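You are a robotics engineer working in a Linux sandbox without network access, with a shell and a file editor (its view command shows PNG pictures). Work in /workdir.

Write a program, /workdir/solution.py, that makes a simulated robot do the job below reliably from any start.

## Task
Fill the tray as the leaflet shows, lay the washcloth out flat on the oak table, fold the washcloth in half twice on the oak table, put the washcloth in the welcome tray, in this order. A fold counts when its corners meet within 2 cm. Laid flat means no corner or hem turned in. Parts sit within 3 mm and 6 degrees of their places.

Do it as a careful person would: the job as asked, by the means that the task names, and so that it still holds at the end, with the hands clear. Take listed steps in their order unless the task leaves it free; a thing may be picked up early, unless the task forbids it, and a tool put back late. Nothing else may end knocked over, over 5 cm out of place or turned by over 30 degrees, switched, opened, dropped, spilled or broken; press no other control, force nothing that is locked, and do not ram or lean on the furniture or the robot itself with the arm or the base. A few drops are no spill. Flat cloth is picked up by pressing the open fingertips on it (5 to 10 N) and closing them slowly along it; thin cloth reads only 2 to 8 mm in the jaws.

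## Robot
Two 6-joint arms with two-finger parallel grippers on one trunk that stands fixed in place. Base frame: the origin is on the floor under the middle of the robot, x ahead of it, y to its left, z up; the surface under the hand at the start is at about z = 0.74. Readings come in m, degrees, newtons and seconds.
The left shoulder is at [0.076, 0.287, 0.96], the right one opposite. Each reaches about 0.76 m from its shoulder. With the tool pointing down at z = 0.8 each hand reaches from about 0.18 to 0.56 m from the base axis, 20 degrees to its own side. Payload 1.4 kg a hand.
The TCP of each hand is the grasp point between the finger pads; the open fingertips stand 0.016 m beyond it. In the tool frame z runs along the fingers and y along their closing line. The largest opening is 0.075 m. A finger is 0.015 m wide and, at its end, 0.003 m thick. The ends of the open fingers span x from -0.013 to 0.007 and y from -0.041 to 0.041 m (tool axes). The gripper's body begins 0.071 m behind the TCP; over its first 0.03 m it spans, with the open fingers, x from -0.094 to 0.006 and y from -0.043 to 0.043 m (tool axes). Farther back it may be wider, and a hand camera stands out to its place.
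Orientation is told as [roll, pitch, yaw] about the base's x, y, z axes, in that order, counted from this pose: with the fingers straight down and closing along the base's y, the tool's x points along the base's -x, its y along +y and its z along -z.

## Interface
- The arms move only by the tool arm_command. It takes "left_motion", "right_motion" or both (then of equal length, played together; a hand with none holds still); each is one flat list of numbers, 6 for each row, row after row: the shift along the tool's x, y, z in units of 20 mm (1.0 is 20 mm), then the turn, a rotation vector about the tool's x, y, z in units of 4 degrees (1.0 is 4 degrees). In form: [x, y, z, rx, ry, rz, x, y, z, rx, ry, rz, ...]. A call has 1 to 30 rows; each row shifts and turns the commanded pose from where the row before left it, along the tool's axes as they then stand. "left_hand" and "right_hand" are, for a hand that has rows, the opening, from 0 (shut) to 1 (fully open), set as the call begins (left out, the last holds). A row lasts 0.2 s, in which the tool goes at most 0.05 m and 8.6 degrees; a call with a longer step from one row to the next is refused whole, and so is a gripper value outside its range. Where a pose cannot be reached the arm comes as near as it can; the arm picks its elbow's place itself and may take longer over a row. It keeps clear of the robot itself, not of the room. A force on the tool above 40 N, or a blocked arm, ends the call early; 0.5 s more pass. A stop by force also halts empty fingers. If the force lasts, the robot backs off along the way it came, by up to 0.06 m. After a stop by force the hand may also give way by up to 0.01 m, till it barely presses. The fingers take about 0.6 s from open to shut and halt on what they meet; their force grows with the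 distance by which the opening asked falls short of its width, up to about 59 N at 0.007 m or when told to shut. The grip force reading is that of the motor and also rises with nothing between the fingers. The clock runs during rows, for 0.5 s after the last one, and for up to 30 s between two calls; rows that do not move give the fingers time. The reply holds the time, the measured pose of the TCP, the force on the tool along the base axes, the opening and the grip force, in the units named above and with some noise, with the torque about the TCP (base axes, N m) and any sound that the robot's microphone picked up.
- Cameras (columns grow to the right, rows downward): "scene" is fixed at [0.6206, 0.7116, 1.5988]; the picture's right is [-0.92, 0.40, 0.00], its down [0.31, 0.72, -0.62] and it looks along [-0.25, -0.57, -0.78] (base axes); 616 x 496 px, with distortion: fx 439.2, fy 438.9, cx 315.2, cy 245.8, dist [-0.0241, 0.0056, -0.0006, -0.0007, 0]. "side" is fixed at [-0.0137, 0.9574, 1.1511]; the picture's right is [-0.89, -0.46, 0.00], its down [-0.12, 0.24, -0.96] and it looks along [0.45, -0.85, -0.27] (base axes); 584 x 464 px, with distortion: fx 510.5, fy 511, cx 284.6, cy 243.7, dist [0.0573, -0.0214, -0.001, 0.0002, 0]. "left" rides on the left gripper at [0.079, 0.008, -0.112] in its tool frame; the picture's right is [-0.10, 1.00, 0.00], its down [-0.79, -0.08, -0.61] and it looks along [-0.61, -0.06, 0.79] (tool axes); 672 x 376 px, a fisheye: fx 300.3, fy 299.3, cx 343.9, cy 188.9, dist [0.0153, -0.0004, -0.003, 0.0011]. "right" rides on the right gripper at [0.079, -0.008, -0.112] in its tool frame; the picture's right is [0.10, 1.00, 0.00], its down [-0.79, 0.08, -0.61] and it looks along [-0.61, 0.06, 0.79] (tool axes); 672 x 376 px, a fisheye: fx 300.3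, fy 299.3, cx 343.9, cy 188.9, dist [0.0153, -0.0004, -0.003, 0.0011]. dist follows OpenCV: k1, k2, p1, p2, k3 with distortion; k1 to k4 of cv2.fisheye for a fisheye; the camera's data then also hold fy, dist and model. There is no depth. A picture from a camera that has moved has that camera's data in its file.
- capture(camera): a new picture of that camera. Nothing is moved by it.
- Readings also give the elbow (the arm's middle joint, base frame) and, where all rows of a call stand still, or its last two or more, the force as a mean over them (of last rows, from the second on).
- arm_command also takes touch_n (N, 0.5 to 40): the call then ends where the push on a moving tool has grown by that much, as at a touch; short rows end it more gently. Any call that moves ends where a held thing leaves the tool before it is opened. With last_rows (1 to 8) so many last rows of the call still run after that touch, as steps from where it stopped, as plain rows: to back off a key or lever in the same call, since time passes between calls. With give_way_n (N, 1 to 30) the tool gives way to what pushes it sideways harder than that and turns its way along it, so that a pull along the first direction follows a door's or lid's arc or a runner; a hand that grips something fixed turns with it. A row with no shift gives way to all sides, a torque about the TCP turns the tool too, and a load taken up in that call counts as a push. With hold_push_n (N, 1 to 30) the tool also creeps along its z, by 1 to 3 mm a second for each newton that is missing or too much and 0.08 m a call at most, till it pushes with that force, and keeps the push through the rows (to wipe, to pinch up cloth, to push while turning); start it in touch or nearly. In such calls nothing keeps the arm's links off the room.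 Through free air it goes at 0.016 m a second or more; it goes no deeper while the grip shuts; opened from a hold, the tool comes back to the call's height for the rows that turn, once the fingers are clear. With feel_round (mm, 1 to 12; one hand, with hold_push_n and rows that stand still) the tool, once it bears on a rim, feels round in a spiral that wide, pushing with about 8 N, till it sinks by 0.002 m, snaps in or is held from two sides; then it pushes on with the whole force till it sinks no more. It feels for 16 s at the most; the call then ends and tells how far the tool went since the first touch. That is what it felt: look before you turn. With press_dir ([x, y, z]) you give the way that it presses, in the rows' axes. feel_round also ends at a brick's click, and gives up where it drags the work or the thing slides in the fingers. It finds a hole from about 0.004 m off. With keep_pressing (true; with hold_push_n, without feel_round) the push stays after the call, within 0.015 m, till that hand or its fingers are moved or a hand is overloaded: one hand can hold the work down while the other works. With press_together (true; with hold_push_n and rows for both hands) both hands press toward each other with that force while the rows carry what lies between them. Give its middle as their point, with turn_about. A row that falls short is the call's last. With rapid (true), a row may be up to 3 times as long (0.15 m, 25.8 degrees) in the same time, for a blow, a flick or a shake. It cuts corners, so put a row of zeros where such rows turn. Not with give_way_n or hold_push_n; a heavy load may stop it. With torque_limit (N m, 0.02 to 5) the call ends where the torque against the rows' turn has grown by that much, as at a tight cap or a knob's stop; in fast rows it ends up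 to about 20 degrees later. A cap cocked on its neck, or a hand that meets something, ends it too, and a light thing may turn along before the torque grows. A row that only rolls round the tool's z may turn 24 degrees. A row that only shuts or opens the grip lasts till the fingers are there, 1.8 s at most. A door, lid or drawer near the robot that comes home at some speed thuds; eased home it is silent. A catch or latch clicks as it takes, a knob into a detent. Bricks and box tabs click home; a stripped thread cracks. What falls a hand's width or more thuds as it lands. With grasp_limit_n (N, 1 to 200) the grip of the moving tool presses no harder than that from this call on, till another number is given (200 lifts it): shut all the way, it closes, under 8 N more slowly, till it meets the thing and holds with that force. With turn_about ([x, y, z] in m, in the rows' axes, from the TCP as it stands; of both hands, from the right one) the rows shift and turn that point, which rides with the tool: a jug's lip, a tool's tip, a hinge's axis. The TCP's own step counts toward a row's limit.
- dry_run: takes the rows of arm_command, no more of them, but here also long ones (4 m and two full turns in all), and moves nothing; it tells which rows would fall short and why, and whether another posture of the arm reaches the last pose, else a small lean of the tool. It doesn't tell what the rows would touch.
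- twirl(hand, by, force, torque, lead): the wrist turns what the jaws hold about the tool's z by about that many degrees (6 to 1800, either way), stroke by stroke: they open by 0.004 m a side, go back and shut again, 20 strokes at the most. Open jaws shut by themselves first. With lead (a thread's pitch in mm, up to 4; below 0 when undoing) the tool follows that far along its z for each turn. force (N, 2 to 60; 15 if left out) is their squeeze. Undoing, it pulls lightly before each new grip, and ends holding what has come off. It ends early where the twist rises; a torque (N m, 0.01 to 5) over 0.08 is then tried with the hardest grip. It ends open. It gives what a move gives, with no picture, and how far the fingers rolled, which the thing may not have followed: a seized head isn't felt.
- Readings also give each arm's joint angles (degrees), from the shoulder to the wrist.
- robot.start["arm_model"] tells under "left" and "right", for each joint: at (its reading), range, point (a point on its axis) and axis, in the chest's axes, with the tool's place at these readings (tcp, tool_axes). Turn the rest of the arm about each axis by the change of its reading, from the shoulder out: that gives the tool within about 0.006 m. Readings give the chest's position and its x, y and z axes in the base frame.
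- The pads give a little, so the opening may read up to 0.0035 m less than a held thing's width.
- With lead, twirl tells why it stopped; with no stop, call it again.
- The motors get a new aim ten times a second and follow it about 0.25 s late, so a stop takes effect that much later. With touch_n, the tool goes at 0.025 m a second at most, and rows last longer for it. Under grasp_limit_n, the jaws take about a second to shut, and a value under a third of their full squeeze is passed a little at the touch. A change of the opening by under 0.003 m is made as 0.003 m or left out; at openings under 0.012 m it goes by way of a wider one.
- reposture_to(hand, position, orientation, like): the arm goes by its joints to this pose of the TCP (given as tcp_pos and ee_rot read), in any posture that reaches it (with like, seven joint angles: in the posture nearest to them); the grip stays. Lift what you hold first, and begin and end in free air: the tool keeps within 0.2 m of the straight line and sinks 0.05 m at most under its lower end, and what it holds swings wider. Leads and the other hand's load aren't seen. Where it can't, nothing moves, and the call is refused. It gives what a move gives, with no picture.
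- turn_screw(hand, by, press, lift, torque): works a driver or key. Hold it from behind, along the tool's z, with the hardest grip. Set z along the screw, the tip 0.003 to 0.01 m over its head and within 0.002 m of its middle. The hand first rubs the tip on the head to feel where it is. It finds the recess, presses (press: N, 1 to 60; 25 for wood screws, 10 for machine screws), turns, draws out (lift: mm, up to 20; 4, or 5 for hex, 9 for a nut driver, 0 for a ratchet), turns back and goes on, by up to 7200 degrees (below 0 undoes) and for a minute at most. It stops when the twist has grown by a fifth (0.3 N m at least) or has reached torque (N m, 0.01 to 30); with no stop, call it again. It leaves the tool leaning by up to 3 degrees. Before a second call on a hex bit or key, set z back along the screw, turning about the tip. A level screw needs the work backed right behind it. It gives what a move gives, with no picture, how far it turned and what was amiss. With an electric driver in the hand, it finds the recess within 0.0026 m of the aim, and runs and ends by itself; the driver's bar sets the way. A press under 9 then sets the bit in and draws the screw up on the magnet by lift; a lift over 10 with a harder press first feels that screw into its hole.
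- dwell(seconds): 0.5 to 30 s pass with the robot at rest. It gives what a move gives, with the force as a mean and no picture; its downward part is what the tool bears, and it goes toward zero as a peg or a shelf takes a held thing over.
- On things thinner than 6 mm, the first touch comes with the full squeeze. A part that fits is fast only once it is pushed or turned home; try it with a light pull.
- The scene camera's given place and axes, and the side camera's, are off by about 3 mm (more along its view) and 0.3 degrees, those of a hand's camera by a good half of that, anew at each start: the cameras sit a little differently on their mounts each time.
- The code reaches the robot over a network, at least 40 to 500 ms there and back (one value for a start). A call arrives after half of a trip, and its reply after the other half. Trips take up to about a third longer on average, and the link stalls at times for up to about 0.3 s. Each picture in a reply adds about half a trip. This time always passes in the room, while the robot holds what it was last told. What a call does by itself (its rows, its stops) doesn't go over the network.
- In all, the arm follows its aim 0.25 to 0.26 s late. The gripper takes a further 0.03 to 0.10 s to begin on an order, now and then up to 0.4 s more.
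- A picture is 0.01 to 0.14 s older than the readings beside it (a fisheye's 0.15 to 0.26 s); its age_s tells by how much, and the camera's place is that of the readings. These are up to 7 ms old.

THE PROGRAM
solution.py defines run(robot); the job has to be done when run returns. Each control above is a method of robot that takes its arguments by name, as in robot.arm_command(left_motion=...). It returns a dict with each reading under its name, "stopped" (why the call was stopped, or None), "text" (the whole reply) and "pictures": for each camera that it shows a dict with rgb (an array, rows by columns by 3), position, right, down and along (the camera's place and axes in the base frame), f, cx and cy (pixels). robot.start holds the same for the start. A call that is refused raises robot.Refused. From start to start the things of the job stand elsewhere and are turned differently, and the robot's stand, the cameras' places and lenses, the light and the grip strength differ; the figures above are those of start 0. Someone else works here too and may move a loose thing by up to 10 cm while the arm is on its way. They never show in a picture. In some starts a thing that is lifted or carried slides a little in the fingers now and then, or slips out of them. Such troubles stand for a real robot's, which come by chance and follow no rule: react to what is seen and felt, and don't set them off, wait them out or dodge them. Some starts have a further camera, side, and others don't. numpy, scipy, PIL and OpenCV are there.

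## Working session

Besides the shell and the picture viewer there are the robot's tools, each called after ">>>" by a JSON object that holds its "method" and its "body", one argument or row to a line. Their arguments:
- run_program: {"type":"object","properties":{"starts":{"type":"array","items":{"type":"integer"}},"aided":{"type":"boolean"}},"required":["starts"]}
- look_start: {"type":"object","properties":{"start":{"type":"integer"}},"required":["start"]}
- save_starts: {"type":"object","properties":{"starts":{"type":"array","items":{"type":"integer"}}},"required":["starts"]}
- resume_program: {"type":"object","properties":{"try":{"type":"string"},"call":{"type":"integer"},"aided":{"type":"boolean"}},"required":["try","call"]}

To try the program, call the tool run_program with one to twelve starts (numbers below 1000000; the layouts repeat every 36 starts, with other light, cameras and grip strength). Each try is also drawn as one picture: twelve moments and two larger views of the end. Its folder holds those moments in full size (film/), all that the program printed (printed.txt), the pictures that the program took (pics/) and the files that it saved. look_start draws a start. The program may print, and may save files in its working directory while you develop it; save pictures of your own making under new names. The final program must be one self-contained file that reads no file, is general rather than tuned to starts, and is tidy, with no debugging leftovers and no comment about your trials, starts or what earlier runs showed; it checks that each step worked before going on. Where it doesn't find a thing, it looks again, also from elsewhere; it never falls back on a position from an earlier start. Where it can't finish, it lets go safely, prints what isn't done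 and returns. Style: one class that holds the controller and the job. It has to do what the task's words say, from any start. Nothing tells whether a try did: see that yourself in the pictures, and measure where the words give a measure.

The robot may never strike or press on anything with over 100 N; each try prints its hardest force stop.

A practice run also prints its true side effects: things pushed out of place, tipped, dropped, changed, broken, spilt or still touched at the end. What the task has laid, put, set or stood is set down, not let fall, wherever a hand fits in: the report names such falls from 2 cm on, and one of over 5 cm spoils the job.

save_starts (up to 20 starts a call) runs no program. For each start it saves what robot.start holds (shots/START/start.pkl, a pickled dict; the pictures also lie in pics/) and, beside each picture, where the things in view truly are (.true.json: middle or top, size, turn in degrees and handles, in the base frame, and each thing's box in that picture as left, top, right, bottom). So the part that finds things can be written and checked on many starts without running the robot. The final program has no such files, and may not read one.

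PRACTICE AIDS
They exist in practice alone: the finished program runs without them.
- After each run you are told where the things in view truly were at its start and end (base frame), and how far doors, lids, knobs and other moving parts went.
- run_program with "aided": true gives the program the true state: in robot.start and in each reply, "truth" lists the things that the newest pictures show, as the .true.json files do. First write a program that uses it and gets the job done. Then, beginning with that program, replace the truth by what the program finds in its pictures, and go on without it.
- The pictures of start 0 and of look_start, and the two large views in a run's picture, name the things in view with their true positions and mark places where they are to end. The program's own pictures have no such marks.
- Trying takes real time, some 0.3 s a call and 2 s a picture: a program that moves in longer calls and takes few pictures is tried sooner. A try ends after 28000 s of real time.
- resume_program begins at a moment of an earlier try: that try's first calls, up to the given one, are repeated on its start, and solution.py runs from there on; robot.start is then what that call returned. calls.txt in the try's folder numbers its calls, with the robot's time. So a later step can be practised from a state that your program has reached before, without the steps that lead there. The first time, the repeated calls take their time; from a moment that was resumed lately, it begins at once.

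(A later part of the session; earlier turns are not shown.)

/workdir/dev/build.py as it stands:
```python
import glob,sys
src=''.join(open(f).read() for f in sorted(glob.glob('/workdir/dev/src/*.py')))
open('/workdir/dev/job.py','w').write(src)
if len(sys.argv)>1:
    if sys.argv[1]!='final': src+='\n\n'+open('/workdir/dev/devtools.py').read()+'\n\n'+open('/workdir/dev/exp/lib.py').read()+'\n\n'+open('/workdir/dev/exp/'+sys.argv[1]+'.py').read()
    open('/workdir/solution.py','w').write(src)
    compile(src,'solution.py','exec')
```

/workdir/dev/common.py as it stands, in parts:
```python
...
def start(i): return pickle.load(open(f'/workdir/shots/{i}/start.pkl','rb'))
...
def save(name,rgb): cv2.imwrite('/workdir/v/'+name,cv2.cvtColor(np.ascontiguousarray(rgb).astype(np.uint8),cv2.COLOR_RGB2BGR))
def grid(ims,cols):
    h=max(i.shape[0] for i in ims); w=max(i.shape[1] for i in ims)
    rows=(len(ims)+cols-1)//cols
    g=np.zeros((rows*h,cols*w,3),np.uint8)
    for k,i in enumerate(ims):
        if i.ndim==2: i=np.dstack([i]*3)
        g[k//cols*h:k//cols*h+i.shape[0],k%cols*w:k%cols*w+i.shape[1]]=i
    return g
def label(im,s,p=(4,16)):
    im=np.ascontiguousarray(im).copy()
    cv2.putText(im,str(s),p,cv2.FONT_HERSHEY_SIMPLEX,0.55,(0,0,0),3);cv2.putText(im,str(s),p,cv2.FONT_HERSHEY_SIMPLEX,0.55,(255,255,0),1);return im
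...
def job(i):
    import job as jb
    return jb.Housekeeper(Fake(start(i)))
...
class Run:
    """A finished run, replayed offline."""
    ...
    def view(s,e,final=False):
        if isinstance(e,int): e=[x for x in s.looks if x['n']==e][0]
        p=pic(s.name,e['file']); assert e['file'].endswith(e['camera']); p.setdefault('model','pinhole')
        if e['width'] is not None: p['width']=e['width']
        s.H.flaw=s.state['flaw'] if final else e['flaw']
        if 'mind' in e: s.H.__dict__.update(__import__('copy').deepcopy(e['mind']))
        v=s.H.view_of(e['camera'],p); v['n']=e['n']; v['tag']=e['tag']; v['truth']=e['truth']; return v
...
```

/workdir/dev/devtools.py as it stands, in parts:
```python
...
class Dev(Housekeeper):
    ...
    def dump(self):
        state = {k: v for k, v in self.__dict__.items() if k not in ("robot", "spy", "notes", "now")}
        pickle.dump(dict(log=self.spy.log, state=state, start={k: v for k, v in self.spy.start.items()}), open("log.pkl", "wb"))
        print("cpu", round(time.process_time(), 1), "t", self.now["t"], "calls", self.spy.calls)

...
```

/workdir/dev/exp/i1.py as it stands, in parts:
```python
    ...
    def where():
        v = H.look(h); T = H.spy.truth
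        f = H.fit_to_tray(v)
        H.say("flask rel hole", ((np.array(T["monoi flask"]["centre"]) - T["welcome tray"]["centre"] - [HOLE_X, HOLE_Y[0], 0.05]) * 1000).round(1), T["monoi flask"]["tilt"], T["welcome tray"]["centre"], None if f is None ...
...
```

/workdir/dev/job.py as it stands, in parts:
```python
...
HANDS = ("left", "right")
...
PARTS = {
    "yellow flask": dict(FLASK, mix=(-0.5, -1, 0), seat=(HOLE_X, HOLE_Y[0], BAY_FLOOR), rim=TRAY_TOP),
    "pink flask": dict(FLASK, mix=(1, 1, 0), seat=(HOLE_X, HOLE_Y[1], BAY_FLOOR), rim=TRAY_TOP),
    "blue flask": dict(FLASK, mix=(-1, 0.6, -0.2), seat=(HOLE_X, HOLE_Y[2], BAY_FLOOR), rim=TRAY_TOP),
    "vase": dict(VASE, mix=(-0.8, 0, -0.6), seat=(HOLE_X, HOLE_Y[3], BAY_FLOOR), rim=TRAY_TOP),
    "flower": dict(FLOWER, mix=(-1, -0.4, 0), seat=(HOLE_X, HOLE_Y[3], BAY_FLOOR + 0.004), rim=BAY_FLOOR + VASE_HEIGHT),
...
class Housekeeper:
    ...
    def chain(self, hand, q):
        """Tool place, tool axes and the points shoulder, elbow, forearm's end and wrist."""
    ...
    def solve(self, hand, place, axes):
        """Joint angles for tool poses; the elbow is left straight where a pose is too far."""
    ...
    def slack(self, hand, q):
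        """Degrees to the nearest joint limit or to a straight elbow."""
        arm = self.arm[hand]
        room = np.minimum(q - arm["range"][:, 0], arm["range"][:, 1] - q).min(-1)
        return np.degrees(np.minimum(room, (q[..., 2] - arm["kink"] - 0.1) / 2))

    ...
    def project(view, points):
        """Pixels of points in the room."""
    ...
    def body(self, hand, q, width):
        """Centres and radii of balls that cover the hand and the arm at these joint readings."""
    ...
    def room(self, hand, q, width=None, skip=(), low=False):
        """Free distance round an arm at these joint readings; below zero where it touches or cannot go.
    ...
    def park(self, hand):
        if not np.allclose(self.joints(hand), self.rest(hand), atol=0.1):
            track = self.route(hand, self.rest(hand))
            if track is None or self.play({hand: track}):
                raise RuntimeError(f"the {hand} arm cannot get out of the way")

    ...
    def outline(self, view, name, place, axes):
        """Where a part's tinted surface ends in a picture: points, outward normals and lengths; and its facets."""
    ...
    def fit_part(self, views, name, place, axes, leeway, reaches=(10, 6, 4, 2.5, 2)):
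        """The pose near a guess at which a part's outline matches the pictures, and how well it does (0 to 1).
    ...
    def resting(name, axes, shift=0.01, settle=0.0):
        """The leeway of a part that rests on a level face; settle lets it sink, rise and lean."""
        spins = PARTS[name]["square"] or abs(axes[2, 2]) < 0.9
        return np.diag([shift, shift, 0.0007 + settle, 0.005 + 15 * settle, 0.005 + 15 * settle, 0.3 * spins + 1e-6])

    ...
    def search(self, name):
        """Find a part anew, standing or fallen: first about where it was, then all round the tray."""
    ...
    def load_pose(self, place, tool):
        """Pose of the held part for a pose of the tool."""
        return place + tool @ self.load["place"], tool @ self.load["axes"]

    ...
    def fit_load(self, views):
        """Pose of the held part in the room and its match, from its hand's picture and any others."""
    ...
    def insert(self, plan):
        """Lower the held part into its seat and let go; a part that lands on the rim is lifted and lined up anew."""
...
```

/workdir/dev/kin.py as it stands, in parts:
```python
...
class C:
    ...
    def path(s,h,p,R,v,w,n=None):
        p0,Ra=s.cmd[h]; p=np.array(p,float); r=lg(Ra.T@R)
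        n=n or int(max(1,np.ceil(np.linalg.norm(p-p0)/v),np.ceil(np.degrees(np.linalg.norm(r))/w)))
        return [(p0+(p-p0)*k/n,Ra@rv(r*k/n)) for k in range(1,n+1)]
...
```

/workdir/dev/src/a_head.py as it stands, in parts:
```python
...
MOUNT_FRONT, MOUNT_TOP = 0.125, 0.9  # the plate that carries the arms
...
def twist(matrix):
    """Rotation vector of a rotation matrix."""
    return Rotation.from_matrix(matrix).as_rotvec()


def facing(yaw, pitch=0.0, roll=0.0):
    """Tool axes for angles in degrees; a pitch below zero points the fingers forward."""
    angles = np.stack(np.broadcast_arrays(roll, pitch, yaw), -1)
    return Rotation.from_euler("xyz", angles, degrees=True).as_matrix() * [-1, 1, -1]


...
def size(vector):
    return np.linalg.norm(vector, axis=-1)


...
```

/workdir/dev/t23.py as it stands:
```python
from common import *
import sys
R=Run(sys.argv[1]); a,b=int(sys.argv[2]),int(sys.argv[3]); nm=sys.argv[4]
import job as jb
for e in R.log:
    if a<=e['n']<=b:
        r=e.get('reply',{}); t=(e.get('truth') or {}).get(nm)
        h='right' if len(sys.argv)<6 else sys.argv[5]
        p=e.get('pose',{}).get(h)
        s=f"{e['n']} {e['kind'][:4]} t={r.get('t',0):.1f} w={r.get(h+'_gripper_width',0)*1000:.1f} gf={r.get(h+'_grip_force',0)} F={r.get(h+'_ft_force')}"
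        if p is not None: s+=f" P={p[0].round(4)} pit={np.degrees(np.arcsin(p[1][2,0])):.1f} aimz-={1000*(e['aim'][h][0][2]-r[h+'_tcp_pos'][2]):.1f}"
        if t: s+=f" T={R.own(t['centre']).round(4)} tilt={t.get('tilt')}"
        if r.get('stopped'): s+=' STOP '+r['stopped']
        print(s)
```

```bash
cd /workdir/dev; cat > ov.py <<'E'
from common import *
import sys, job as jb
from job import *
def overlay(H,v,name,poses,k=2,half=(90,90),text=''):
    c=H.project(v,poses[0][0]+poses[0][1]@PARTS[name]['balls'][:,:3].mean(0)).astype(int)
    x0=int(np.clip(c[0]-half[0],0,672-2*half[0])); y0=int(np.clip(c[1]-half[1],0,376-2*half[1]))
    rgb=v['rgb']*np.where(v['free'],1,.8)[...,None]
    im=cv2.resize(rgb[y0:y0+2*half[1],x0:x0+2*half[0]].astype(np.uint8),None,fx=k,fy=k,interpolation=cv2.INTER_CUBIC)
    for (p,a),col in zip(poses,[(255,0,0),(0,255,0),(0,0,255)]):
        pts,n,l=H.outline(v,name,p,a)[:3]
        for q in H.project(v,pts[l>0]) if (l>0).any() else []: cv2.circle(im,(int((q[0]-x0+.5)*k),int((q[1]-y0+.5)*k)),1,col,-1)
    return label(im,f"{v['n']} {text}")
ims=[]; cols=5
for a in sys.argv[1:]:
    if a.isdigit(): cols=int(a); continue
    run,ns,*nm=a.split(':'); R=Run(run); H=R.H
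    for n in ns.split(','):
        v=R.view(int(n)); H.now={h+'_gripper_width':v['width'] for h in HANDS}
        name=nm[0] if nm else v['tag'].split(' ',1)[1]
        if H.load and H.load['hand']==v['camera']:
            before=H.load_pose(*v['tool']); p,a,m=H.fit_load([v])
        elif name in H.things:
            before=H.things[name]['place'],H.things[name]['axes']; p,a,m=H.fit_part([v],name,*before,H.resting(name,before[1]),(12,6,4,2.5,2))
        else:
            ims.append(label(cv2.resize(v['rgb'][:,148:524],(360,360)),v['n'])); continue
        ims.append(overlay(H,v,name,[before,(p,a)],text=f'{m:.2f}'))
save('a.png',grid(ims,cols))
E
python3 - <<'E'
import sys; sys.path.insert(0,'/workdir/dev')
from common import *
R=Run('019_start8'); print([(e['n'],e['tag'][:4]) for e in R.looks if 216<e['n']<236])
R=Run('019_start3')
for e in R.log:
    if 444<=e['n']<=448 and e['kind']!='capture': print(e['n'],e['reply']['stopped'],e['reply']['left_tcp_pos'],e['reply']['text'][:300] if e['n']==446 else '')
E
python3 t23.py 019_start8 217 231 "tiare flower" | cut -c1-160 | grep -v capt; python3 ov.py 019_start1:40,46 019_start2:42,44,48,82,86 019_start8:220,225,230
```

```text
[(218, 'take'), (220, 'take'), (225, 'take'), (229, 'take'), (232, 'sear'), (235, 'sear')]
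445 None [0.2525, 0.5007, 1.0182] 
446 None [0.2075, 0.1626, 0.8681] t: 1047.9
left_tcp_pos: [0.2075, 0.1626, 0.8681]
left_ee_rot: [-9.7, -40.9, -91.7]
left_ft_force: [3.1, -0.3, -0.3]
left_moment: [0.01, 0.1, -0.02]
left_gripper_width: 0.058
left_grip_force: 0.0
left_joint angles: [19.8, -12.0, 0.0, 145.1, 43.8, 48.2, -74.3]
left_elbow: [0.0272, 0.3119, 1.218]
left 
447 None [0.1202, 0.1232, 0.9897] 
448 None [0.1202, 0.1232, 0.9896] 
217 arm_ t=318.4 w=61.5 gf=0.1 F=[0.5, 0.3, -0.7] P=[ 0.489 -0.162  0.861] pit=-24.7 aimz-=-0.4 T=[ 0.507 -0.146  0.773] tilt=180
219 arm_ t=319.5 w=61.5 gf=0.0 F=[0.5, -0.4, 1.6] P=[ 0.493 -0.158  0.849] pit=-24.8 aimz-=-2.4 T=[ 0.507 -0.146  0.773] tilt=180
221 arm_ t=321.2 w=61.5 gf=0.0 F=[-1.3, -0.2, -0.4] P=[ 0.501 -0.149  0.804] pit=-24.4 aimz-=0.3 T=[ 0.507 -0.146  0.773] tilt=180
222 arm_ t=322.3 w=61.5 gf=0.0 F=[-1.9, -0.3, -0.4] P=[ 0.507 -0.145  0.805] pit=-25.0 aimz-=-1.0 T=[ 0.507 -0.146  0.773] tilt=180
223 arm_ t=323.3 w=61.5 gf=0.1 F=[4.0, 0.1, -0.4] P=[ 0.507 -0.146  0.805] pit=-25.0 aimz-=-1.6 T=[ 0.507 -0.146  0.773] tilt=180
224 arm_ t=328.5 w=5.2 gf=14.5 F=[0.0, -1.2, 0.2] P=[ 0.506 -0.146  0.803] pit=-24.8 aimz-=-0.0 T=[ 0.507 -0.146  0.774] tilt=179
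226 arm_ t=329.6 w=5.2 gf=14.5 F=[-0.4, -0.1, -0.5] P=[ 0.506 -0.146  0.803] pit=-24.7 aimz-=0.2 T=[ 0.507 -0.146  0.774] tilt=179
227 arm_ t=330.9 w=60.9 gf=0.0 F=[0.6, -0.6, -1.1] P=[ 0.504 -0.146  0.802] pit=-24.3 aimz-=1.0 T=[ 0.508 -0.146  0.773] tilt=180
228 arm_ t=332.3 w=60.9 gf=0.1 F=[-0.1, 0.1, -0.8] P=[ 0.494 -0.154  0.841] pit=-24.3 aimz-=4.7 T=[ 0.508 -0.146  0.773] tilt=180
230 arm_ t=333.4 w=60.9 gf=0.1 F=[-0.1, 0.5, -2.9] P=[ 0.492 -0.155  0.86 ] pit=-23.9 aimz-=5.6 T=[ 0.508 -0.146  0.773] tilt=180
231 arm_ t=336.7 w=74.8 gf=0.0 F=[-1.4, -0.7, -0.9] P=[ 0.436 -0.162  0.9  ] pit=4.0 aimz-=-0.2 T=[ 0.508 -0.146  0.773] tilt=180Traceback (most recent call last):
  File "/workdir/dev/ov.py", line 18, in <module>
    v=R.view(int(n)); H.now={h+'_gripper_width':v['width'] for h in HANDS}
  File "/workdir/dev/common.py", line 53, in view
    if isinstance(e,int): e=[x for x in s.looks if x['n']==e][0]
                            ~~~~~~~~~~~~~~~~~~~~~~~~~~~~~~~~~^^^
IndexError: list index out of range
```

```bash
cd /workdir/dev; sed -i "s/e=\[x for x in s.looks if x\['n'\]==e\]\[0\]/e=[x for x in s.looks if x['n']<=e][-1]/" common.py; head -14 ../runs/019_start8/notes.txt | cut -c1-120; sed -n '/^\[446\|^446/,+3p' ../runs/019_start3/calls.txt | cut -c1-200 | head -3; python3 - <<'E'
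import sys; sys.path.insert(0,'/workdir/dev')
from common import *
R=Run('019_start3')
for e in R.log:
    if e['n'] in (446,447): print({k:v for k,v in e['reply'].items() if 'reach' in k})
E
python3 ov.py 019_start1:40,46 019_start2:41,44,48,82,86 019_start8:220,225,229
```

```text
[37 t=74] missing ['soap', 'block']
[37 t=74] search soap
[43 t=97] plan soap False right 6.247 pitch -40 yaw 18.18
[45 t=101]   track soap True [-3.1 -3.6  0. ] err [-12.    0.1   3.4]
[47 t=102]   track soap True [4.8 3.2 0. ] err [-7.2  3.3  3.4]
[51 t=107]   track soap True [ 5.7 -3.5  0. ] err [-6.7  1.3  3.4]
[55 t=114]   load 1 [ 0.4 -0.3 -0. ] [ 0.   0.5 -0. ] w 51.3
[60 t=120] the right arm was stopped: row 4 (row 4: the arm would meet the robot's body; short by 0.011 m and 0.0 degree
[61 t=121] search soap
[65 t=129] plan soap False right 1.92 pitch -25 yaw -6.525
[67 t=136]   track soap True [-4.8 -1.   0. ] err [-5.3 -1.4  3.9]
[69 t=138]   track soap True [-0.  -0.1  0. ] err [-5.3 -1.4  3.9]
[74 t=144]   track soap True [ 0. -1.  0.] err [-5.3 -1.4  3.9]
[78 t=148]   load 1 [ 0.8 -0.6  3.6] [ 0.2  0.4 -0.2] w 51
446 1047.9 s arm_command
447 1051.2 s arm_command
448 1052.2 s arm_command
{'left hand out of reach, approached as far as the arm can': "row 21 (row 21: the arm would meet the robot's body; short by 0.02 m and 7.0 degrees)"}
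{'left hand out of reach, approached as far as the arm can': "row 12 (row 12: the arm would meet the robot's body; short by 0.007 m and 5.0 degrees)"}
```

View /workdir/v/a.png

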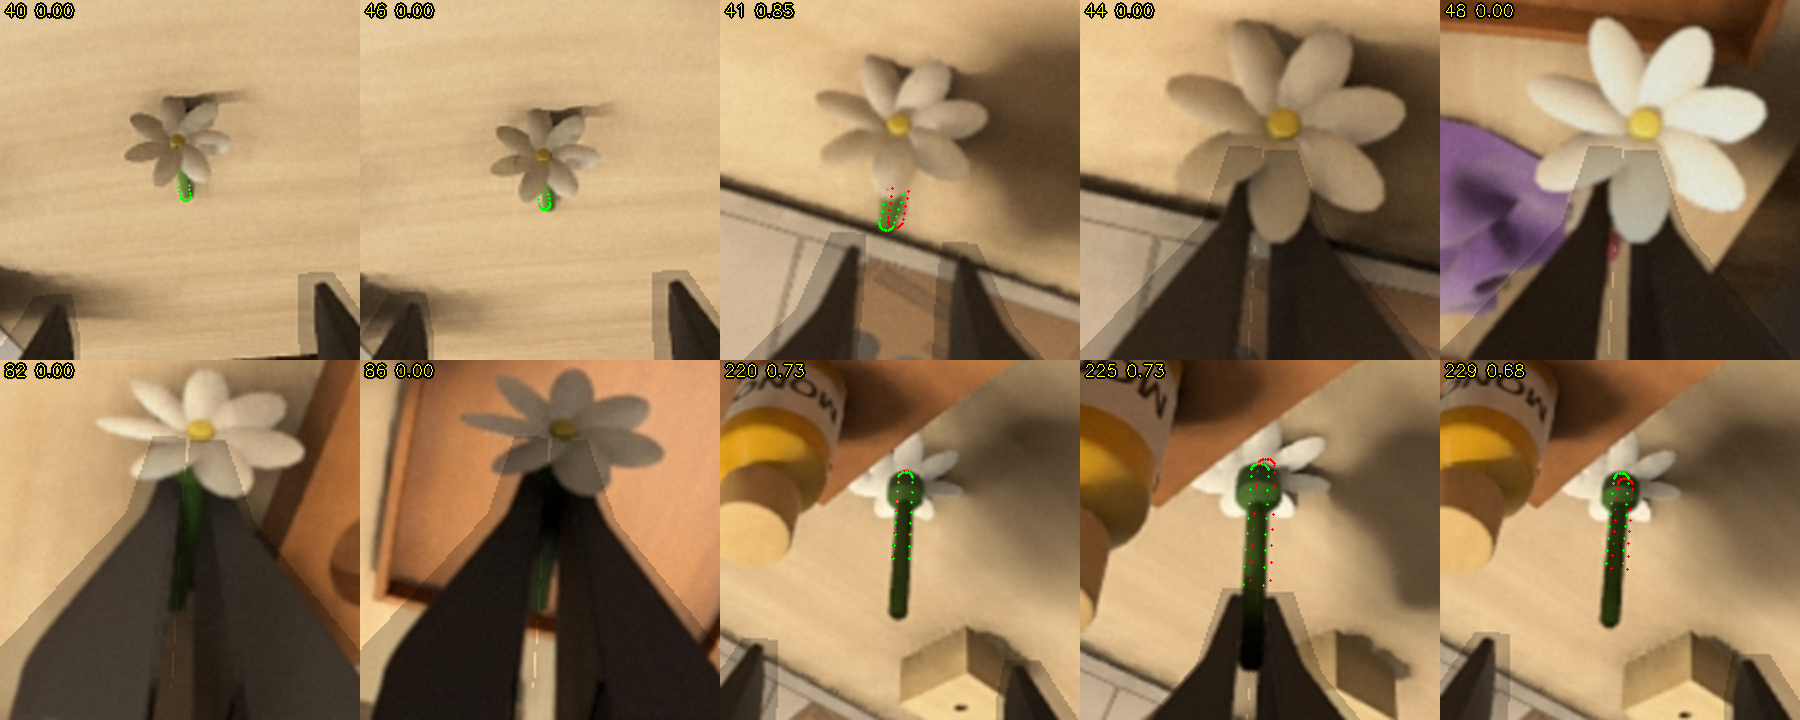

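```bash
cd /workdir/dev; sed -n '14,44p' ../runs/019_start8/notes.txt | grep -v "soap\|miss" | cut -c1-120 | head -14; python3 - <<'E'
import sys; sys.path.insert(0,'/workdir/dev')
from common import *
R=Run('019_start8'); last=None
for e in R.log:
    t=(e.get('truth') or {}).get('tiare flower')
    if t and e['n']<217 and (last is None or np.abs(np.array(t['centre'])-last).max()>0.004): print(e['n'],e.get('tag'),t['centre'],t['tilt'],e.get('reply',{}).get('left_gripper_width'),e.get('reply',{}).get('right_gripper_width')); last=np.array(t['centre'])
for e in R.log:
    if e['n'] in (59,60): print(e['reply']['right_tcp_pos'],e['reply']['right_ee_rot'],e['reply']['right_joint angles'])
s=start(0); save('a.png',grid([s['pictures']['scene']['rgb'],s['pictures']['side']['rgb']],2))
E
```

```text
[78 t=148]   load 1 [ 0.8 -0.6  3.6] [ 0.2  0.4 -0.2] w 51
[85 t=156] plan flower False left 1.958 pitch -25 yaw -71.64
[88 t=163]   track flower True [ 3.4 -2.1  0. ] err [ 2. -1. -0.]
[90 t=165]   track flower True [-1.2 -0.4  0. ] err [ 0.8 -1.4 -0. ]
[93 t=169]   track flower False [0. 0. 0.] err [ 1.8 -1.4 -1. ]
[97 t=175] the flower has slipped
[105 t=184] search flower
[110 t=196] plan yellow flask True right 0.1112 pitch -24.93 yaw -0.1282
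[112 t=204]   track yellow flask True [-1.5 -0.5  0. ] err [-1.   0.1  1.1]
[114 t=205]   track yellow flask True [0.3 0.7 0. ] err [-0.7  0.8  1.1]
[119 t=211]   track yellow flask True [-0.1 -2.   0. ] err [0.3 1.8 1.1]
[123 t=216]   load 1 [-0.4 -0.   1.3] [-0.  -0.8 -0. ] w 28.7
[125 t=218]   load 1 [ 0.2  0.1 -0. ] [-0.1  0.3  0. ] w 28.4
[128 t=222]    true [-1.  1. 19.  1.] -> [0. 1. 4. 1.]
1 cal [0.508, -0.021, 0.751] 75 0.0751 0.0751
94 take flower [0.506, -0.02, 0.779] 75 0.0049 0.06
95 take flower [0.505, -0.023, 0.866] 80 0.0049 0.06
96 lay flower [0.288, -0.227, 0.862] 80 0.0049 0.06
99 lay flower [0.507, -0.023, 0.871] 81 0.0049 0.06
102 lay flower [0.505, -0.021, 0.865] 80 0.0049 0.06
103 lay flower [0.513, -0.149, 0.773] 180 0.0139 0.06
[0.3327, -0.2317, 0.7657] [0.5, -38.1, 9.9] [14.9, 12.7, 0.0, 160.2, -30.8, 92.6, 4.0]
[0.3197, -0.2353, 0.7936] [0.6, -38.4, 9.9] [14.9, 0.2, 0.0, 162.0, -20.4, 92.6, 4.0]
```

View /workdir/v/a.png

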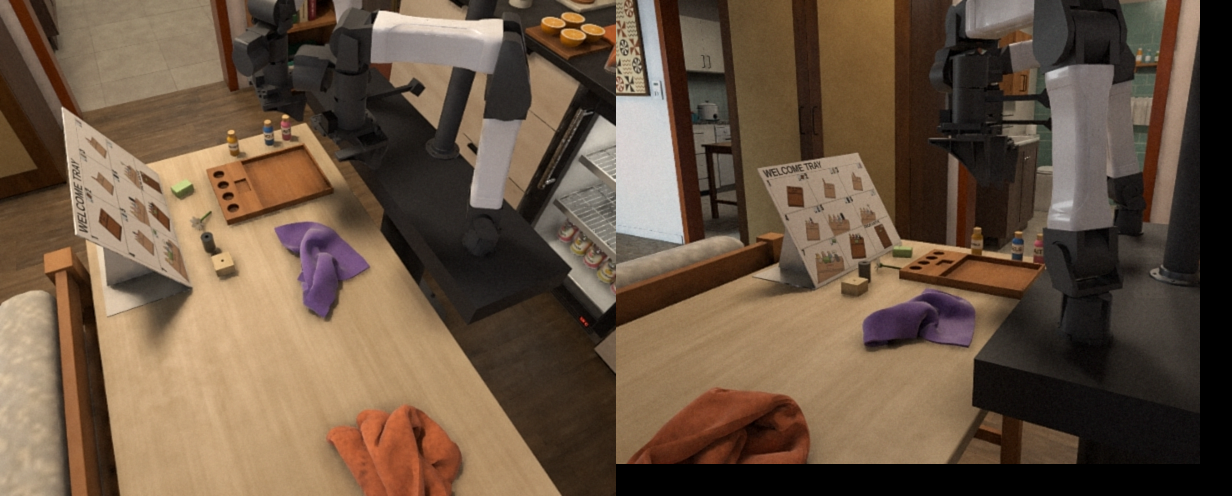

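```bash
cd /workdir/dev; cat > exp/probe.py <<'E'
def experiment(H):
    H.park("left"); H.park("right")
    out = []
    d = np.random.default_rng(1)
    while len(out) < 500:
        h = "right" if len(out) % 5 else "left"; s = H.arm[h]["side"]
        p = np.array([d.uniform(0.08, 0.36), -s * d.uniform(-0.12, 0.6), d.uniform(0.76, 1.1)])
        R = facing(d.uniform(-130, 130), d.uniform(-60, 45), d.uniform(-25, 25))
        q = H.solve(h, p, R)
        if H.slack(h, q) < 1.5: continue
        q0 = H.solve(h, *H.aim[h])
        mid = q.copy(); mid[1:4] = q0[1:4] + [0.25, -0.3, 0]; mid[4] = np.pi / 2
        track = np.concatenate([np.linspace(q0, mid, 6)[1:], np.linspace(mid, q, 26)[1:]])
        was, old = H.aim[h]; rows = []
        for place, axes in zip(*H.chain(h, track)[:2]):
            rows += [*(old.T @ (place - was) / 0.02), *(np.degrees(twist(old.T @ axes)) / 4)]; was, old = place, axes
        try:
            r = H.robot.dry_run(**{h + "_motion": [round(float(v), 5) for v in rows]})
            out.append((h, track, r["text"]))
        except Exception as e:
            out.append((h, track, "REFUSED " + str(e)))
    pickle.dump(out, open("probe.pkl", "wb"))
E
python3 build.py probe
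```

```text
(no output)
```

>>> {"method": "run_program", "body": {
  "starts": [0]
}}

```text
start 0: the program ran to its end; ended at 162 s after 502 calls; force stops 0; side effects: none; picture: runs/020_start0/film.png
truly, at the start (base frame, m): monoi flask middle [0.43, -0.341, 0.779], turned -104.0 degrees; lotion flask middle [0.261, -0.349, 0.779], turned 59.0 degrees; bath salts flask middle [0.318, -0.346, 0.779], turned 75.0 degrees; guest soap middle [0.608, -0.24, 0.752], turned -160.0 degrees; bud vase middle [0.591, -0.013, 0.764], turned -142.0 degrees; tiare flower middle [0.58, -0.112, 0.751], turned 138.0 degrees; washcloth middle [0.373, 0.149, 0.758], its own corners [[0.385, 0.245, 0.743], [0.411, 0.144, 0.743], [0.427, -0.003, 0.754], [0.255, 0.192, 0.743]], 38% lying open; oak table top [0.525, 0.375, 0.74], turned -90.0 degrees; welcome tray top [0.333, -0.175, 0.746], turned -90.0 degrees; welcome tray middle [0.38, -0.175, 0.751], turned -90.0 degrees; flower block middle [0.575, 0.055, 0.754], turned -90.0 degrees
truly, at the end (base frame, m): monoi flask middle [0.43, -0.341, 0.779], turned -104.0 degrees; lotion flask middle [0.261, -0.349, 0.779], turned 59.0 degrees; bath salts flask middle [0.318, -0.346, 0.779], turned 75.0 degrees; guest soap middle [0.608, -0.24, 0.752], turned -160.0 degrees; bud vase middle [0.591, -0.013, 0.764], turned -142.0 degrees; tiare flower middle [0.58, -0.112, 0.751], turned 138.0 degrees; washcloth middle [0.373, 0.149, 0.758], its own corners [[0.385, 0.245, 0.743], [0.411, 0.144, 0.743], [0.427, -0.003, 0.754], [0.255, 0.192, 0.743]], 38% lying open; oak table top [0.525, 0.375, 0.74], turned -90.0 degrees; welcome tray top [0.333, -0.175, 0.746], turned -90.0 degrees; orange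 t-shirt middle [0.412, 0.599, 0.766], its own corners (two of the hem, then the upper outer ends) [[0.43, 0.591, 0.741], [0.396, 0.65, 0.741], [0.374, 0.686, 0.745], [0.479, 0.526, 0.741]], the middle of its top edge [0.412, 0.714, 0.741], 24% lying open; welcome tray middle [0.38, -0.175, 0.751], turned -90.0 degrees
cpu 3.0 t 5.8 calls 502
```

```bash
cd /workdir/dev; python3 - <<'E'
import pickle,collections,re
o=pickle.load(open('../runs/020_start0/probe.pkl','rb'))
c=collections.Counter(re.sub(r'[-\d.]+','N',t)[:230] for _,_,t in o)
for k,v in c.most_common(4): print(v,k,'\n')
print([t for _,_,t in o if 'body' in t][3][:700])
E
```

```text
382 every row is in reach 

11 right hand would fall short: row N (row N: the arm would meet the robot's body; short by N m and N degrees; no clear posture reaches the last pose from here; it does with the tool turned by [N, N, N] degrees about the base axes) 

10 right hand would fall short: row N, N, N, N, N, N (row N: the arm would meet the robot's body; short by N m and N degrees; no clear posture reaches the last pose from here) 

10 right hand would fall short: row N, N, N (row N: the arm would meet the robot's body; short by N m and N degrees; no clear posture reaches the last pose from here) 

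right hand would fall short: row 5, 6, 7, 8, 9, 10, 11, 12, 13, 14, 15 (row 5: the arm would meet the robot's body; short by 0.069 m and 6.0 degrees; another posture of the arm reaches the last pose)
```

```bash
cd /workdir/dev; cat > t27.py <<'E'
from common import *; from job import *
import re
o=pickle.load(open('../runs/020_start0/probe.pkl','rb')); H=job(0)
for h in HANDS: H.flaw[h]=np.zeros(23)
Q={h:[] for h in HANDS}; Y={h:[] for h in HANDS}; other=0
for h,tr,t in o:
    if t.startswith('every'): bad=[]
    else:
        m=re.search(r'short: row ([\d, ]+) \(row \d+: ([^;]*)',t)
        if not m or 'body' not in m.group(2): other+=1; print(t[:150]) if other<4 else 0; continue
        bad=[int(x) for x in m.group(1).split(',')]
    n=30 if not bad else bad[0]
    Q[h]+=list(tr[:n]); Y[h]+=[0]*(n-1)+[int(bool(bad))]
print(other)
feats={}
Yall=np.concatenate([Y[h] for h in HANDS]).astype(bool)
def seg(p,a,b):
    d=b-a; t=np.clip(((p-a[:,None])*d[:,None]).sum(-1)/(d*d).sum(-1)[:,None],0,1); return size(p-a[:,None]-t[...,None]*d[:,None])
F={k:[] for k in ('plate','ped','upper','pole','fore','old')}; QQ=[]; W={k:[] for k in F}
for h in HANDS:
    q=np.array(Q[h]); P,r=H.body(h,q,0.075); sh,el,end,wr=H.chain(h,q)[2]; QQ.append(q)
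    hand=P[:,:44]; rh=r[:44]
    def put(k,g): F[k].append(g.min(1)); W[k].append(g.argmin(1))
    dx=P[...,0]-MOUNT_FRONT; dz=P[...,2]-MOUNT_TOP
    put('plate',np.where((dx>0)&(dz>0),np.hypot(dx,dz),np.maximum(dx,dz))-r)
    b=H.arm[h]['base']
    put('ped',np.maximum(size(hand[...,:2]-b[:2])-0.06,hand[...,2]-b[2]-0.05)-rh)
    put('upper',seg(hand,sh,el)-rh)
    put('pole',size(P[...,:2])-r)
    put('fore',seg(hand[:,[*range(39),43]],el,end)-rh[[*range(39),43]])
    put('old',H.room(h,q,0.075,['arm'],low=True)[:,None])
F={k:np.concatenate(v) for k,v in F.items()}; W={k:np.concatenate(v) for k,v in W.items()}; QQ=np.concatenate(QQ)
print(Yall.sum(),len(Yall))
for k,v in F.items(): print(k,'free pct',np.percentile(v[~Yall],[0,.05,.2,1]).round(3))
lim={k:np.percentile(v[~Yall],.05) for k,v in F.items()}
for i in np.where(Yall)[0]:
    if F['plate'][i]>0.0 and F['ped'][i]>0: print({k:(round(float(F[k][i]),3),int(W[k][i])) for k in ('plate','ped','upper','pole','fore')},np.degrees(QQ[i]).round())
E
python3 t27.py | cut -c1-200 | head -50
```

```text
0
118 14261
plate free pct [-0.094 -0.08  -0.065 -0.028]
ped free pct [-0.03  -0.024 -0.008  0.017]
upper free pct [0.022 0.03  0.037 0.06 ]
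pole free pct [-0.02  -0.007 -0.002  0.014]
fore free pct [0.07  0.074 0.077 0.086]
old free pct [-0.094 -0.08  -0.065 -0.029]
{'plate': (0.104, 1), 'ped': (0.242, 12), 'upper': (0.221, 40), 'pole': (-0.006, 47), 'fore': (0.131, 34)} [96. 16. 75. 75. 90. 66.]
{'plate': (0.078, 1), 'ped': (0.219, 12), 'upper': (0.222, 40), 'pole': (0.03, 42), 'fore': (0.131, 34)} [84.  9. 90. 74. 96. 92.]
{'plate': (0.034, 17), 'ped': (0.05, 43), 'upper': (0.068, 43), 'pole': (0.241, 16), 'fore': (0.121, 39)} [ 27.  22. 123.  64.  80.  -9.]
{'plate': (0.019, 17), 'ped': (0.11, 43), 'upper': (0.13, 43), 'pole': (0.145, 27), 'fore': (0.131, 34)} [ 59.  19. 110.  57.  82. -14.]
{'plate': (0.029, 2), 'ped': (0.12, 12), 'upper': (0.163, 12), 'pole': (0.091, 43), 'fore': (0.131, 34)} [ 50.   7. 126.  52.  86.  66.]
{'plate': (0.011, 26), 'ped': (0.188, 43), 'upper': (0.17, 43), 'pole': (0.123, 46), 'fore': (0.129, 39)} [ 69.  34.  90.  68.  84. -31.]
{'plate': (0.0, 43), 'ped': (0.298, 43), 'upper': (0.275, 40), 'pole': (0.127, 46), 'fore': (0.123, 32)} [ 67.  31. 106.   8. 117.  44.]
{'plate': (0.08, 1), 'ped': (0.22, 12), 'upper': (0.213, 40), 'pole': (0.017, 47), 'fore': (0.124, 32)} [ 91.  14.  84.  82. 110.  96.]
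{'plate': (0.013, 2), 'ped': (0.158, 14), 'upper': (0.197, 14), 'pole': (0.146, 2), 'fore': (0.13, 37)} [ 49.  19. 115.  62.  75. 113.]
{'plate': (0.014, 43), 'ped': (0.089, 43), 'upper': (0.161, 43), 'pole': (0.204, 43), 'fore': (0.12, 30)} [ 37.   6. 145.  12. 122.  40.]
{'plate': (0.104, 16), 'ped': (0.231, 43), 'upper': (0.218, 43), 'pole': (-0.005, 47), 'fore': (0.131, 34)} [96. 16. 75. 75. 90. 57.]
{'plate': (0.105, 16), 'ped': (0.244, 27), 'upper': (0.221, 40), 'pole': (0.008, 47), 'fore': (0.131, 34)} [92. 16. 75. 75. 90. 70.]
{'plate': (0.058, 17), 'ped': (0.015, 36), 'upper': (0.02, 43), 'pole': (0.256, 12), 'fore': (0.104, 39)} [  8. -44. 136.  72.  88.   8.]
{'plate': (0.111, 16), 'ped': (0.254, 40), 'upper': (0.221, 40), 'pole': (-0.016, 47), 'fore': (0.131, 34)} [ 99.  16.  75.  75.  90. 107.]
{'plate': (0.104, 16), 'ped': (0.241, 27), 'upper': (0.221, 40), 'pole': (0.021, 42), 'fore': (0.131, 34)} [88. 16. 75. 75. 90. 65.]
{'plate': (0.105, 16), 'ped': (0.245, 27), 'upper': (0.221, 40), 'pole': (0.03, 43), 'fore': (0.131, 34)} [86. 16. 75. 75. 90. 71.]
{'plate': (0.016, 16), 'ped': (0.016, 38), 'upper': (0.016, 43), 'pole': (0.202, 44), 'fore': (0.1, 39)} [-30. -30. 137.  78.  75. -16.]
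{'plate': (0.008, 16), 'ped': (0.001, 27), 'upper': (0.042, 27), 'pole': (0.232, 44), 'fore': (0.116, 31)} [-14. -43. 146.  70. 128.  96.]
{'plate': (0.02, 40), 'ped': (0.088, 27), 'upper': (0.123, 43), 'pole': (0.403, 44), 'fore': (0.12, 38)} [-60.  29. 133.  39.  57.  35.]
{'plate': (0.02, 27), 'ped': (0.026, 27), 'upper': (0.075, 43), 'pole': (0.28, 43), 'fore': (0.121, 38)} [-29.   4. 151.  37.  59.  34.]
{'plate': (0.105, 1), 'ped': (0.229, 12), 'upper': (0.221, 40), 'pole': (-0.006, 48), 'fore': (0.131, 34)} [107.  13.  79.  75.  90. -68.]
{'plate': (0.031, 12), 'ped': (0.13, 43), 'upper': (0.208, 40), 'pole': (0.157, 12), 'fore': (0.129, 35)} [ 56.  21. 146. -31.  75.  -9.]
{'plate': (0.004, 5), 'ped': (0.023, 43), 'upper': (0.054, 43), 'pole': (0.132, 48), 'fore': (0.118, 39)} [ 66.   8. 127.  64. 111.   1.]
{'plate': (0.014, 24), 'ped': (0.013, 29), 'upper': (0.057, 29), 'pole': (0.182, 43), 'fore': (0.131, 34)} [ 23. -37. 152.  60. 100. 107.]
{'plate': (0.006, 5), 'ped': (0.238, 27), 'upper': (0.244, 40), 'pole': (0.014, 43), 'fore': (0.127, 30)} [ 78.  22. 101.  50. 111.  60.]
{'plate': (0.023, 2), 'ped': (0.23, 27), 'upper': (0.217, 43), 'pole': (0.095, 43), 'fore': (0.129, 39)} [60. 35. 91. 67. 74. 56.]
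{'plate': (0.006, 11), 'ped': (0.164, 43), 'upper': (0.188, 43), 'pole': (0.098, 47), 'fore': (0.131, 34)} [ 73.  16. 113.  53.  97. -47.]
{'plate': (0.03, 9), 'ped': (0.074, 43), 'upper': (0.086, 43), 'pole': (0.181, 46), 'fore': (0.113, 39)} [ 54.  20. 115.  67.  99.  -5.]
{'plate': (0.033, 17), 'ped': (0.264, 40), 'upper': (0.255, 40), 'pole': (0.132, 43), 'fore': (0.125, 37)} [ 57.  24. 109.  30.  66.  89.]
{'plate': (0.108, 16), 'ped': (0.254, 40), 'upper': (0.221, 40), 'pole': (-0.017, 47), 'fore': (0.131, 34)} [100.  16.  75.  75.  90.  95.]
{'plate': (0.029, 2), 'ped': (0.279, 27), 'upper': (0.215, 43), 'pole': (0.098, 43), 'fore': (0.131, 34)} [66. 44. 71. 76. 86. 56.]
{'plate': (0.024, 9), 'ped': (0.082, 43), 'upper': (0.125, 43), 'pole': (0.129, 43), 'fore': (0.131, 34)} [ 57.  -0. 130.  48.  99.  39.]
{'plate': (0.104, 16), 'ped': (0.236, 43), 'upper': (0.221, 40), 'pole': (-0.003, 43), 'fore': (0.131, 34)} [83. 16. 75. 75. 90. 59.]
{'plate': (0.006, 12), 'ped': (0.006, 43), 'upper': (0.046, 43), 'pole': (0.175, 48), 'fore': (0.129, 33)} [ 55.  -3. 140.  41. 106.  -1.]
{'plate': (0.01, 14), 'ped': (0.201, 43), 'upper': (0.188, 43), 'pole': (0.118, 46), 'fore': (0.131, 34)} [ 69.  34.  97.  65.  97. -43.]
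{'plate': (0.035, 2), 'ped': (0.154, 43), 'upper': (0.14, 43), 'pole': (0.155, 43), 'fore': (0.115, 39)} [57. 32. 96. 66. 84. 13.]
{'plate': (0.016, 12), 'ped': (0.011, 43), 'upper': (0.061, 43), 'pole': (0.256, 44), 'fore': (0.131, 34)} [ -5.  -9. 153.  40.  91. -35.]
{'plate': (0.052, 30), 'ped': (0.083, 27), 'upper': (0.142, 40), 'pole': (0.301, 44), 'fore': (0.13, 37)} [-38.   7. 150.  23.  77.  76.]
{'plate': (0.036, 12), 'ped': (0.048, 12), 'upper': (0.11, 12), 'pole': (0.231, 45), 'fore': (0.129, 36)} [ 37.  16. 139.  49. 108. -48.]
{'plate': (0.009, 20), 'ped': (0.278, 27), 'upper': (0.229, 40), 'pole': (0.073, 46), 'fore': (0.126, 31)} [ 79.  35.  82.  68. 112.  90.]
{'plate': (0.029, 9), 'ped': (0.025, 12), 'upper': (0.071, 12), 'pole': (0.248, 44), 'fore': (0.13, 34)} [-10. -14. 145.  53.  76. -54.]
{'plate': (0.033, 12), 'ped': (0.078, 43), 'upper': (0.13, 43), 'pole': (0.194, 14), 'fore': (0.131, 34)} [ 46.   7. 142.  26.  85. -41.]
```

```bash
cd /workdir/dev; cat > t28.py <<'E'
exec(open('t27.py').read().split("F={k:[]")[0])
D=[]
for h in HANDS:
    q=np.array(Q[h]); y=np.array(Y[h],bool)
    near=H.room(h,q,0.075,['arm'],low=True); P,r=H.body(h,q,0.075)
    keep=y|(P[...,0].min(1)<0.2)&((near<0.08)|(size(P[...,:2]).min(1)<0.16))
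    q=q[keep]; y=y[keep]; P=P[keep]; pl,ax,(sh,el,end,wr),_=H.chain(h,q)
    D.append((P*[1,-H.arm[h]['side'],1],pl*[1,-H.arm[h]['side'],1],ax*np.array([1,-H.arm[h]['side'],1])[:,None],sh*[1,-H.arm[h]['side'],1],el*[1,-H.arm[h]['side'],1],y))
P,pl,ax,sh,el,y=(np.concatenate(c) for c in zip(*D)); b=H.arm['left']['base']; print(len(y),y.sum(),b)
names='front top half ped pedtop pole upper fing body wrist cam railx raily railz railr fore'.split()
lo=np.array([.10,.82,.35,.03,.0,.0,.0,-.0,-.0,-.0,-.0,-.1,0,-.14,0,-.02]); hi=np.array([.16,.93,.6,.1,.12,.08,.08,.001,.04,.04,.04,0,.1,-.06,.04,.03])
def room(x):
    rail=pl[:,None]+np.array([[x[11],x[12],x[13]],[x[11],-x[12],x[13]]])@ax.transpose(0,2,1)
    p=np.concatenate([P,rail],1); rr=np.r_[r+np.r_[[x[7]]*30,[x[8]]*9,[x[9]]*2,[x[10]]*3,[x[15]]*5],x[14],x[14]]
    d=np.stack([p[...,0]-x[0],p[...,2]-x[1],abs(p[...,1])-x[2]],-1); plate=size(np.clip(d,0,None))+np.minimum(d.max(-1),0)
    d=np.stack([size(p[...,:2]-b[:2])-x[3],p[...,2]-b[2]-x[4]],-1); ped=size(np.clip(d,0,None))+np.minimum(d.max(-1),0)
    up=seg(p,sh,el)-x[6]; up[:,44:49]=1; ped[:,44:49]=1
    return (np.minimum(np.minimum(plate,ped),np.minimum(up,size(p[...,:2])-x[5]))-rr).min(1)
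def cost(x):
    g=room(x); return 8*np.sqrt(np.clip(g[y],0,None)**2+1e-8).sum()+np.minimum(np.clip(-g[~y],0,None),.02).sum()
from scipy.optimize import differential_evolution as de
res=de(cost,list(zip(lo,hi)),maxiter=40,popsize=6,seed=1,tol=0,polish=False)
x=optimize.minimize(cost,res.x,method='Powell',bounds=list(zip(lo,hi)),options=dict(maxfev=2500)).x
x=x if cost(x)<res.fun else res.x
print(cost(x),dict(zip(names,x.round(3).tolist()))); g=room(x); print(np.percentile(g[y],[50,90,97,100]).round(3),np.percentile(g[~y],[0,1,3,10]).round(3))
E
time python3 t28.py
```

```text
0
5520 118 [0.06 0.3  0.96]
1.5790202211140887 {'front': 0.16, 'top': 0.861, 'half': 0.433, 'ped': 0.061, 'pedtop': 0.017, 'pole': 0.0, 'upper': 0.032, 'fing': 0.001, 'body': 0.027, 'wrist': 0.01, 'cam': 0.0, 'railx': -0.038, 'raily': 0.038, 'railz': -0.063, 'railr': 0.025, 'fore': -0.008}
[-0.006  0.     0.004  0.026] [-0.028 -0.006  0.001  0.019]
real	7m44.079s
user	7m16.755s
sys	0m26.876s
```

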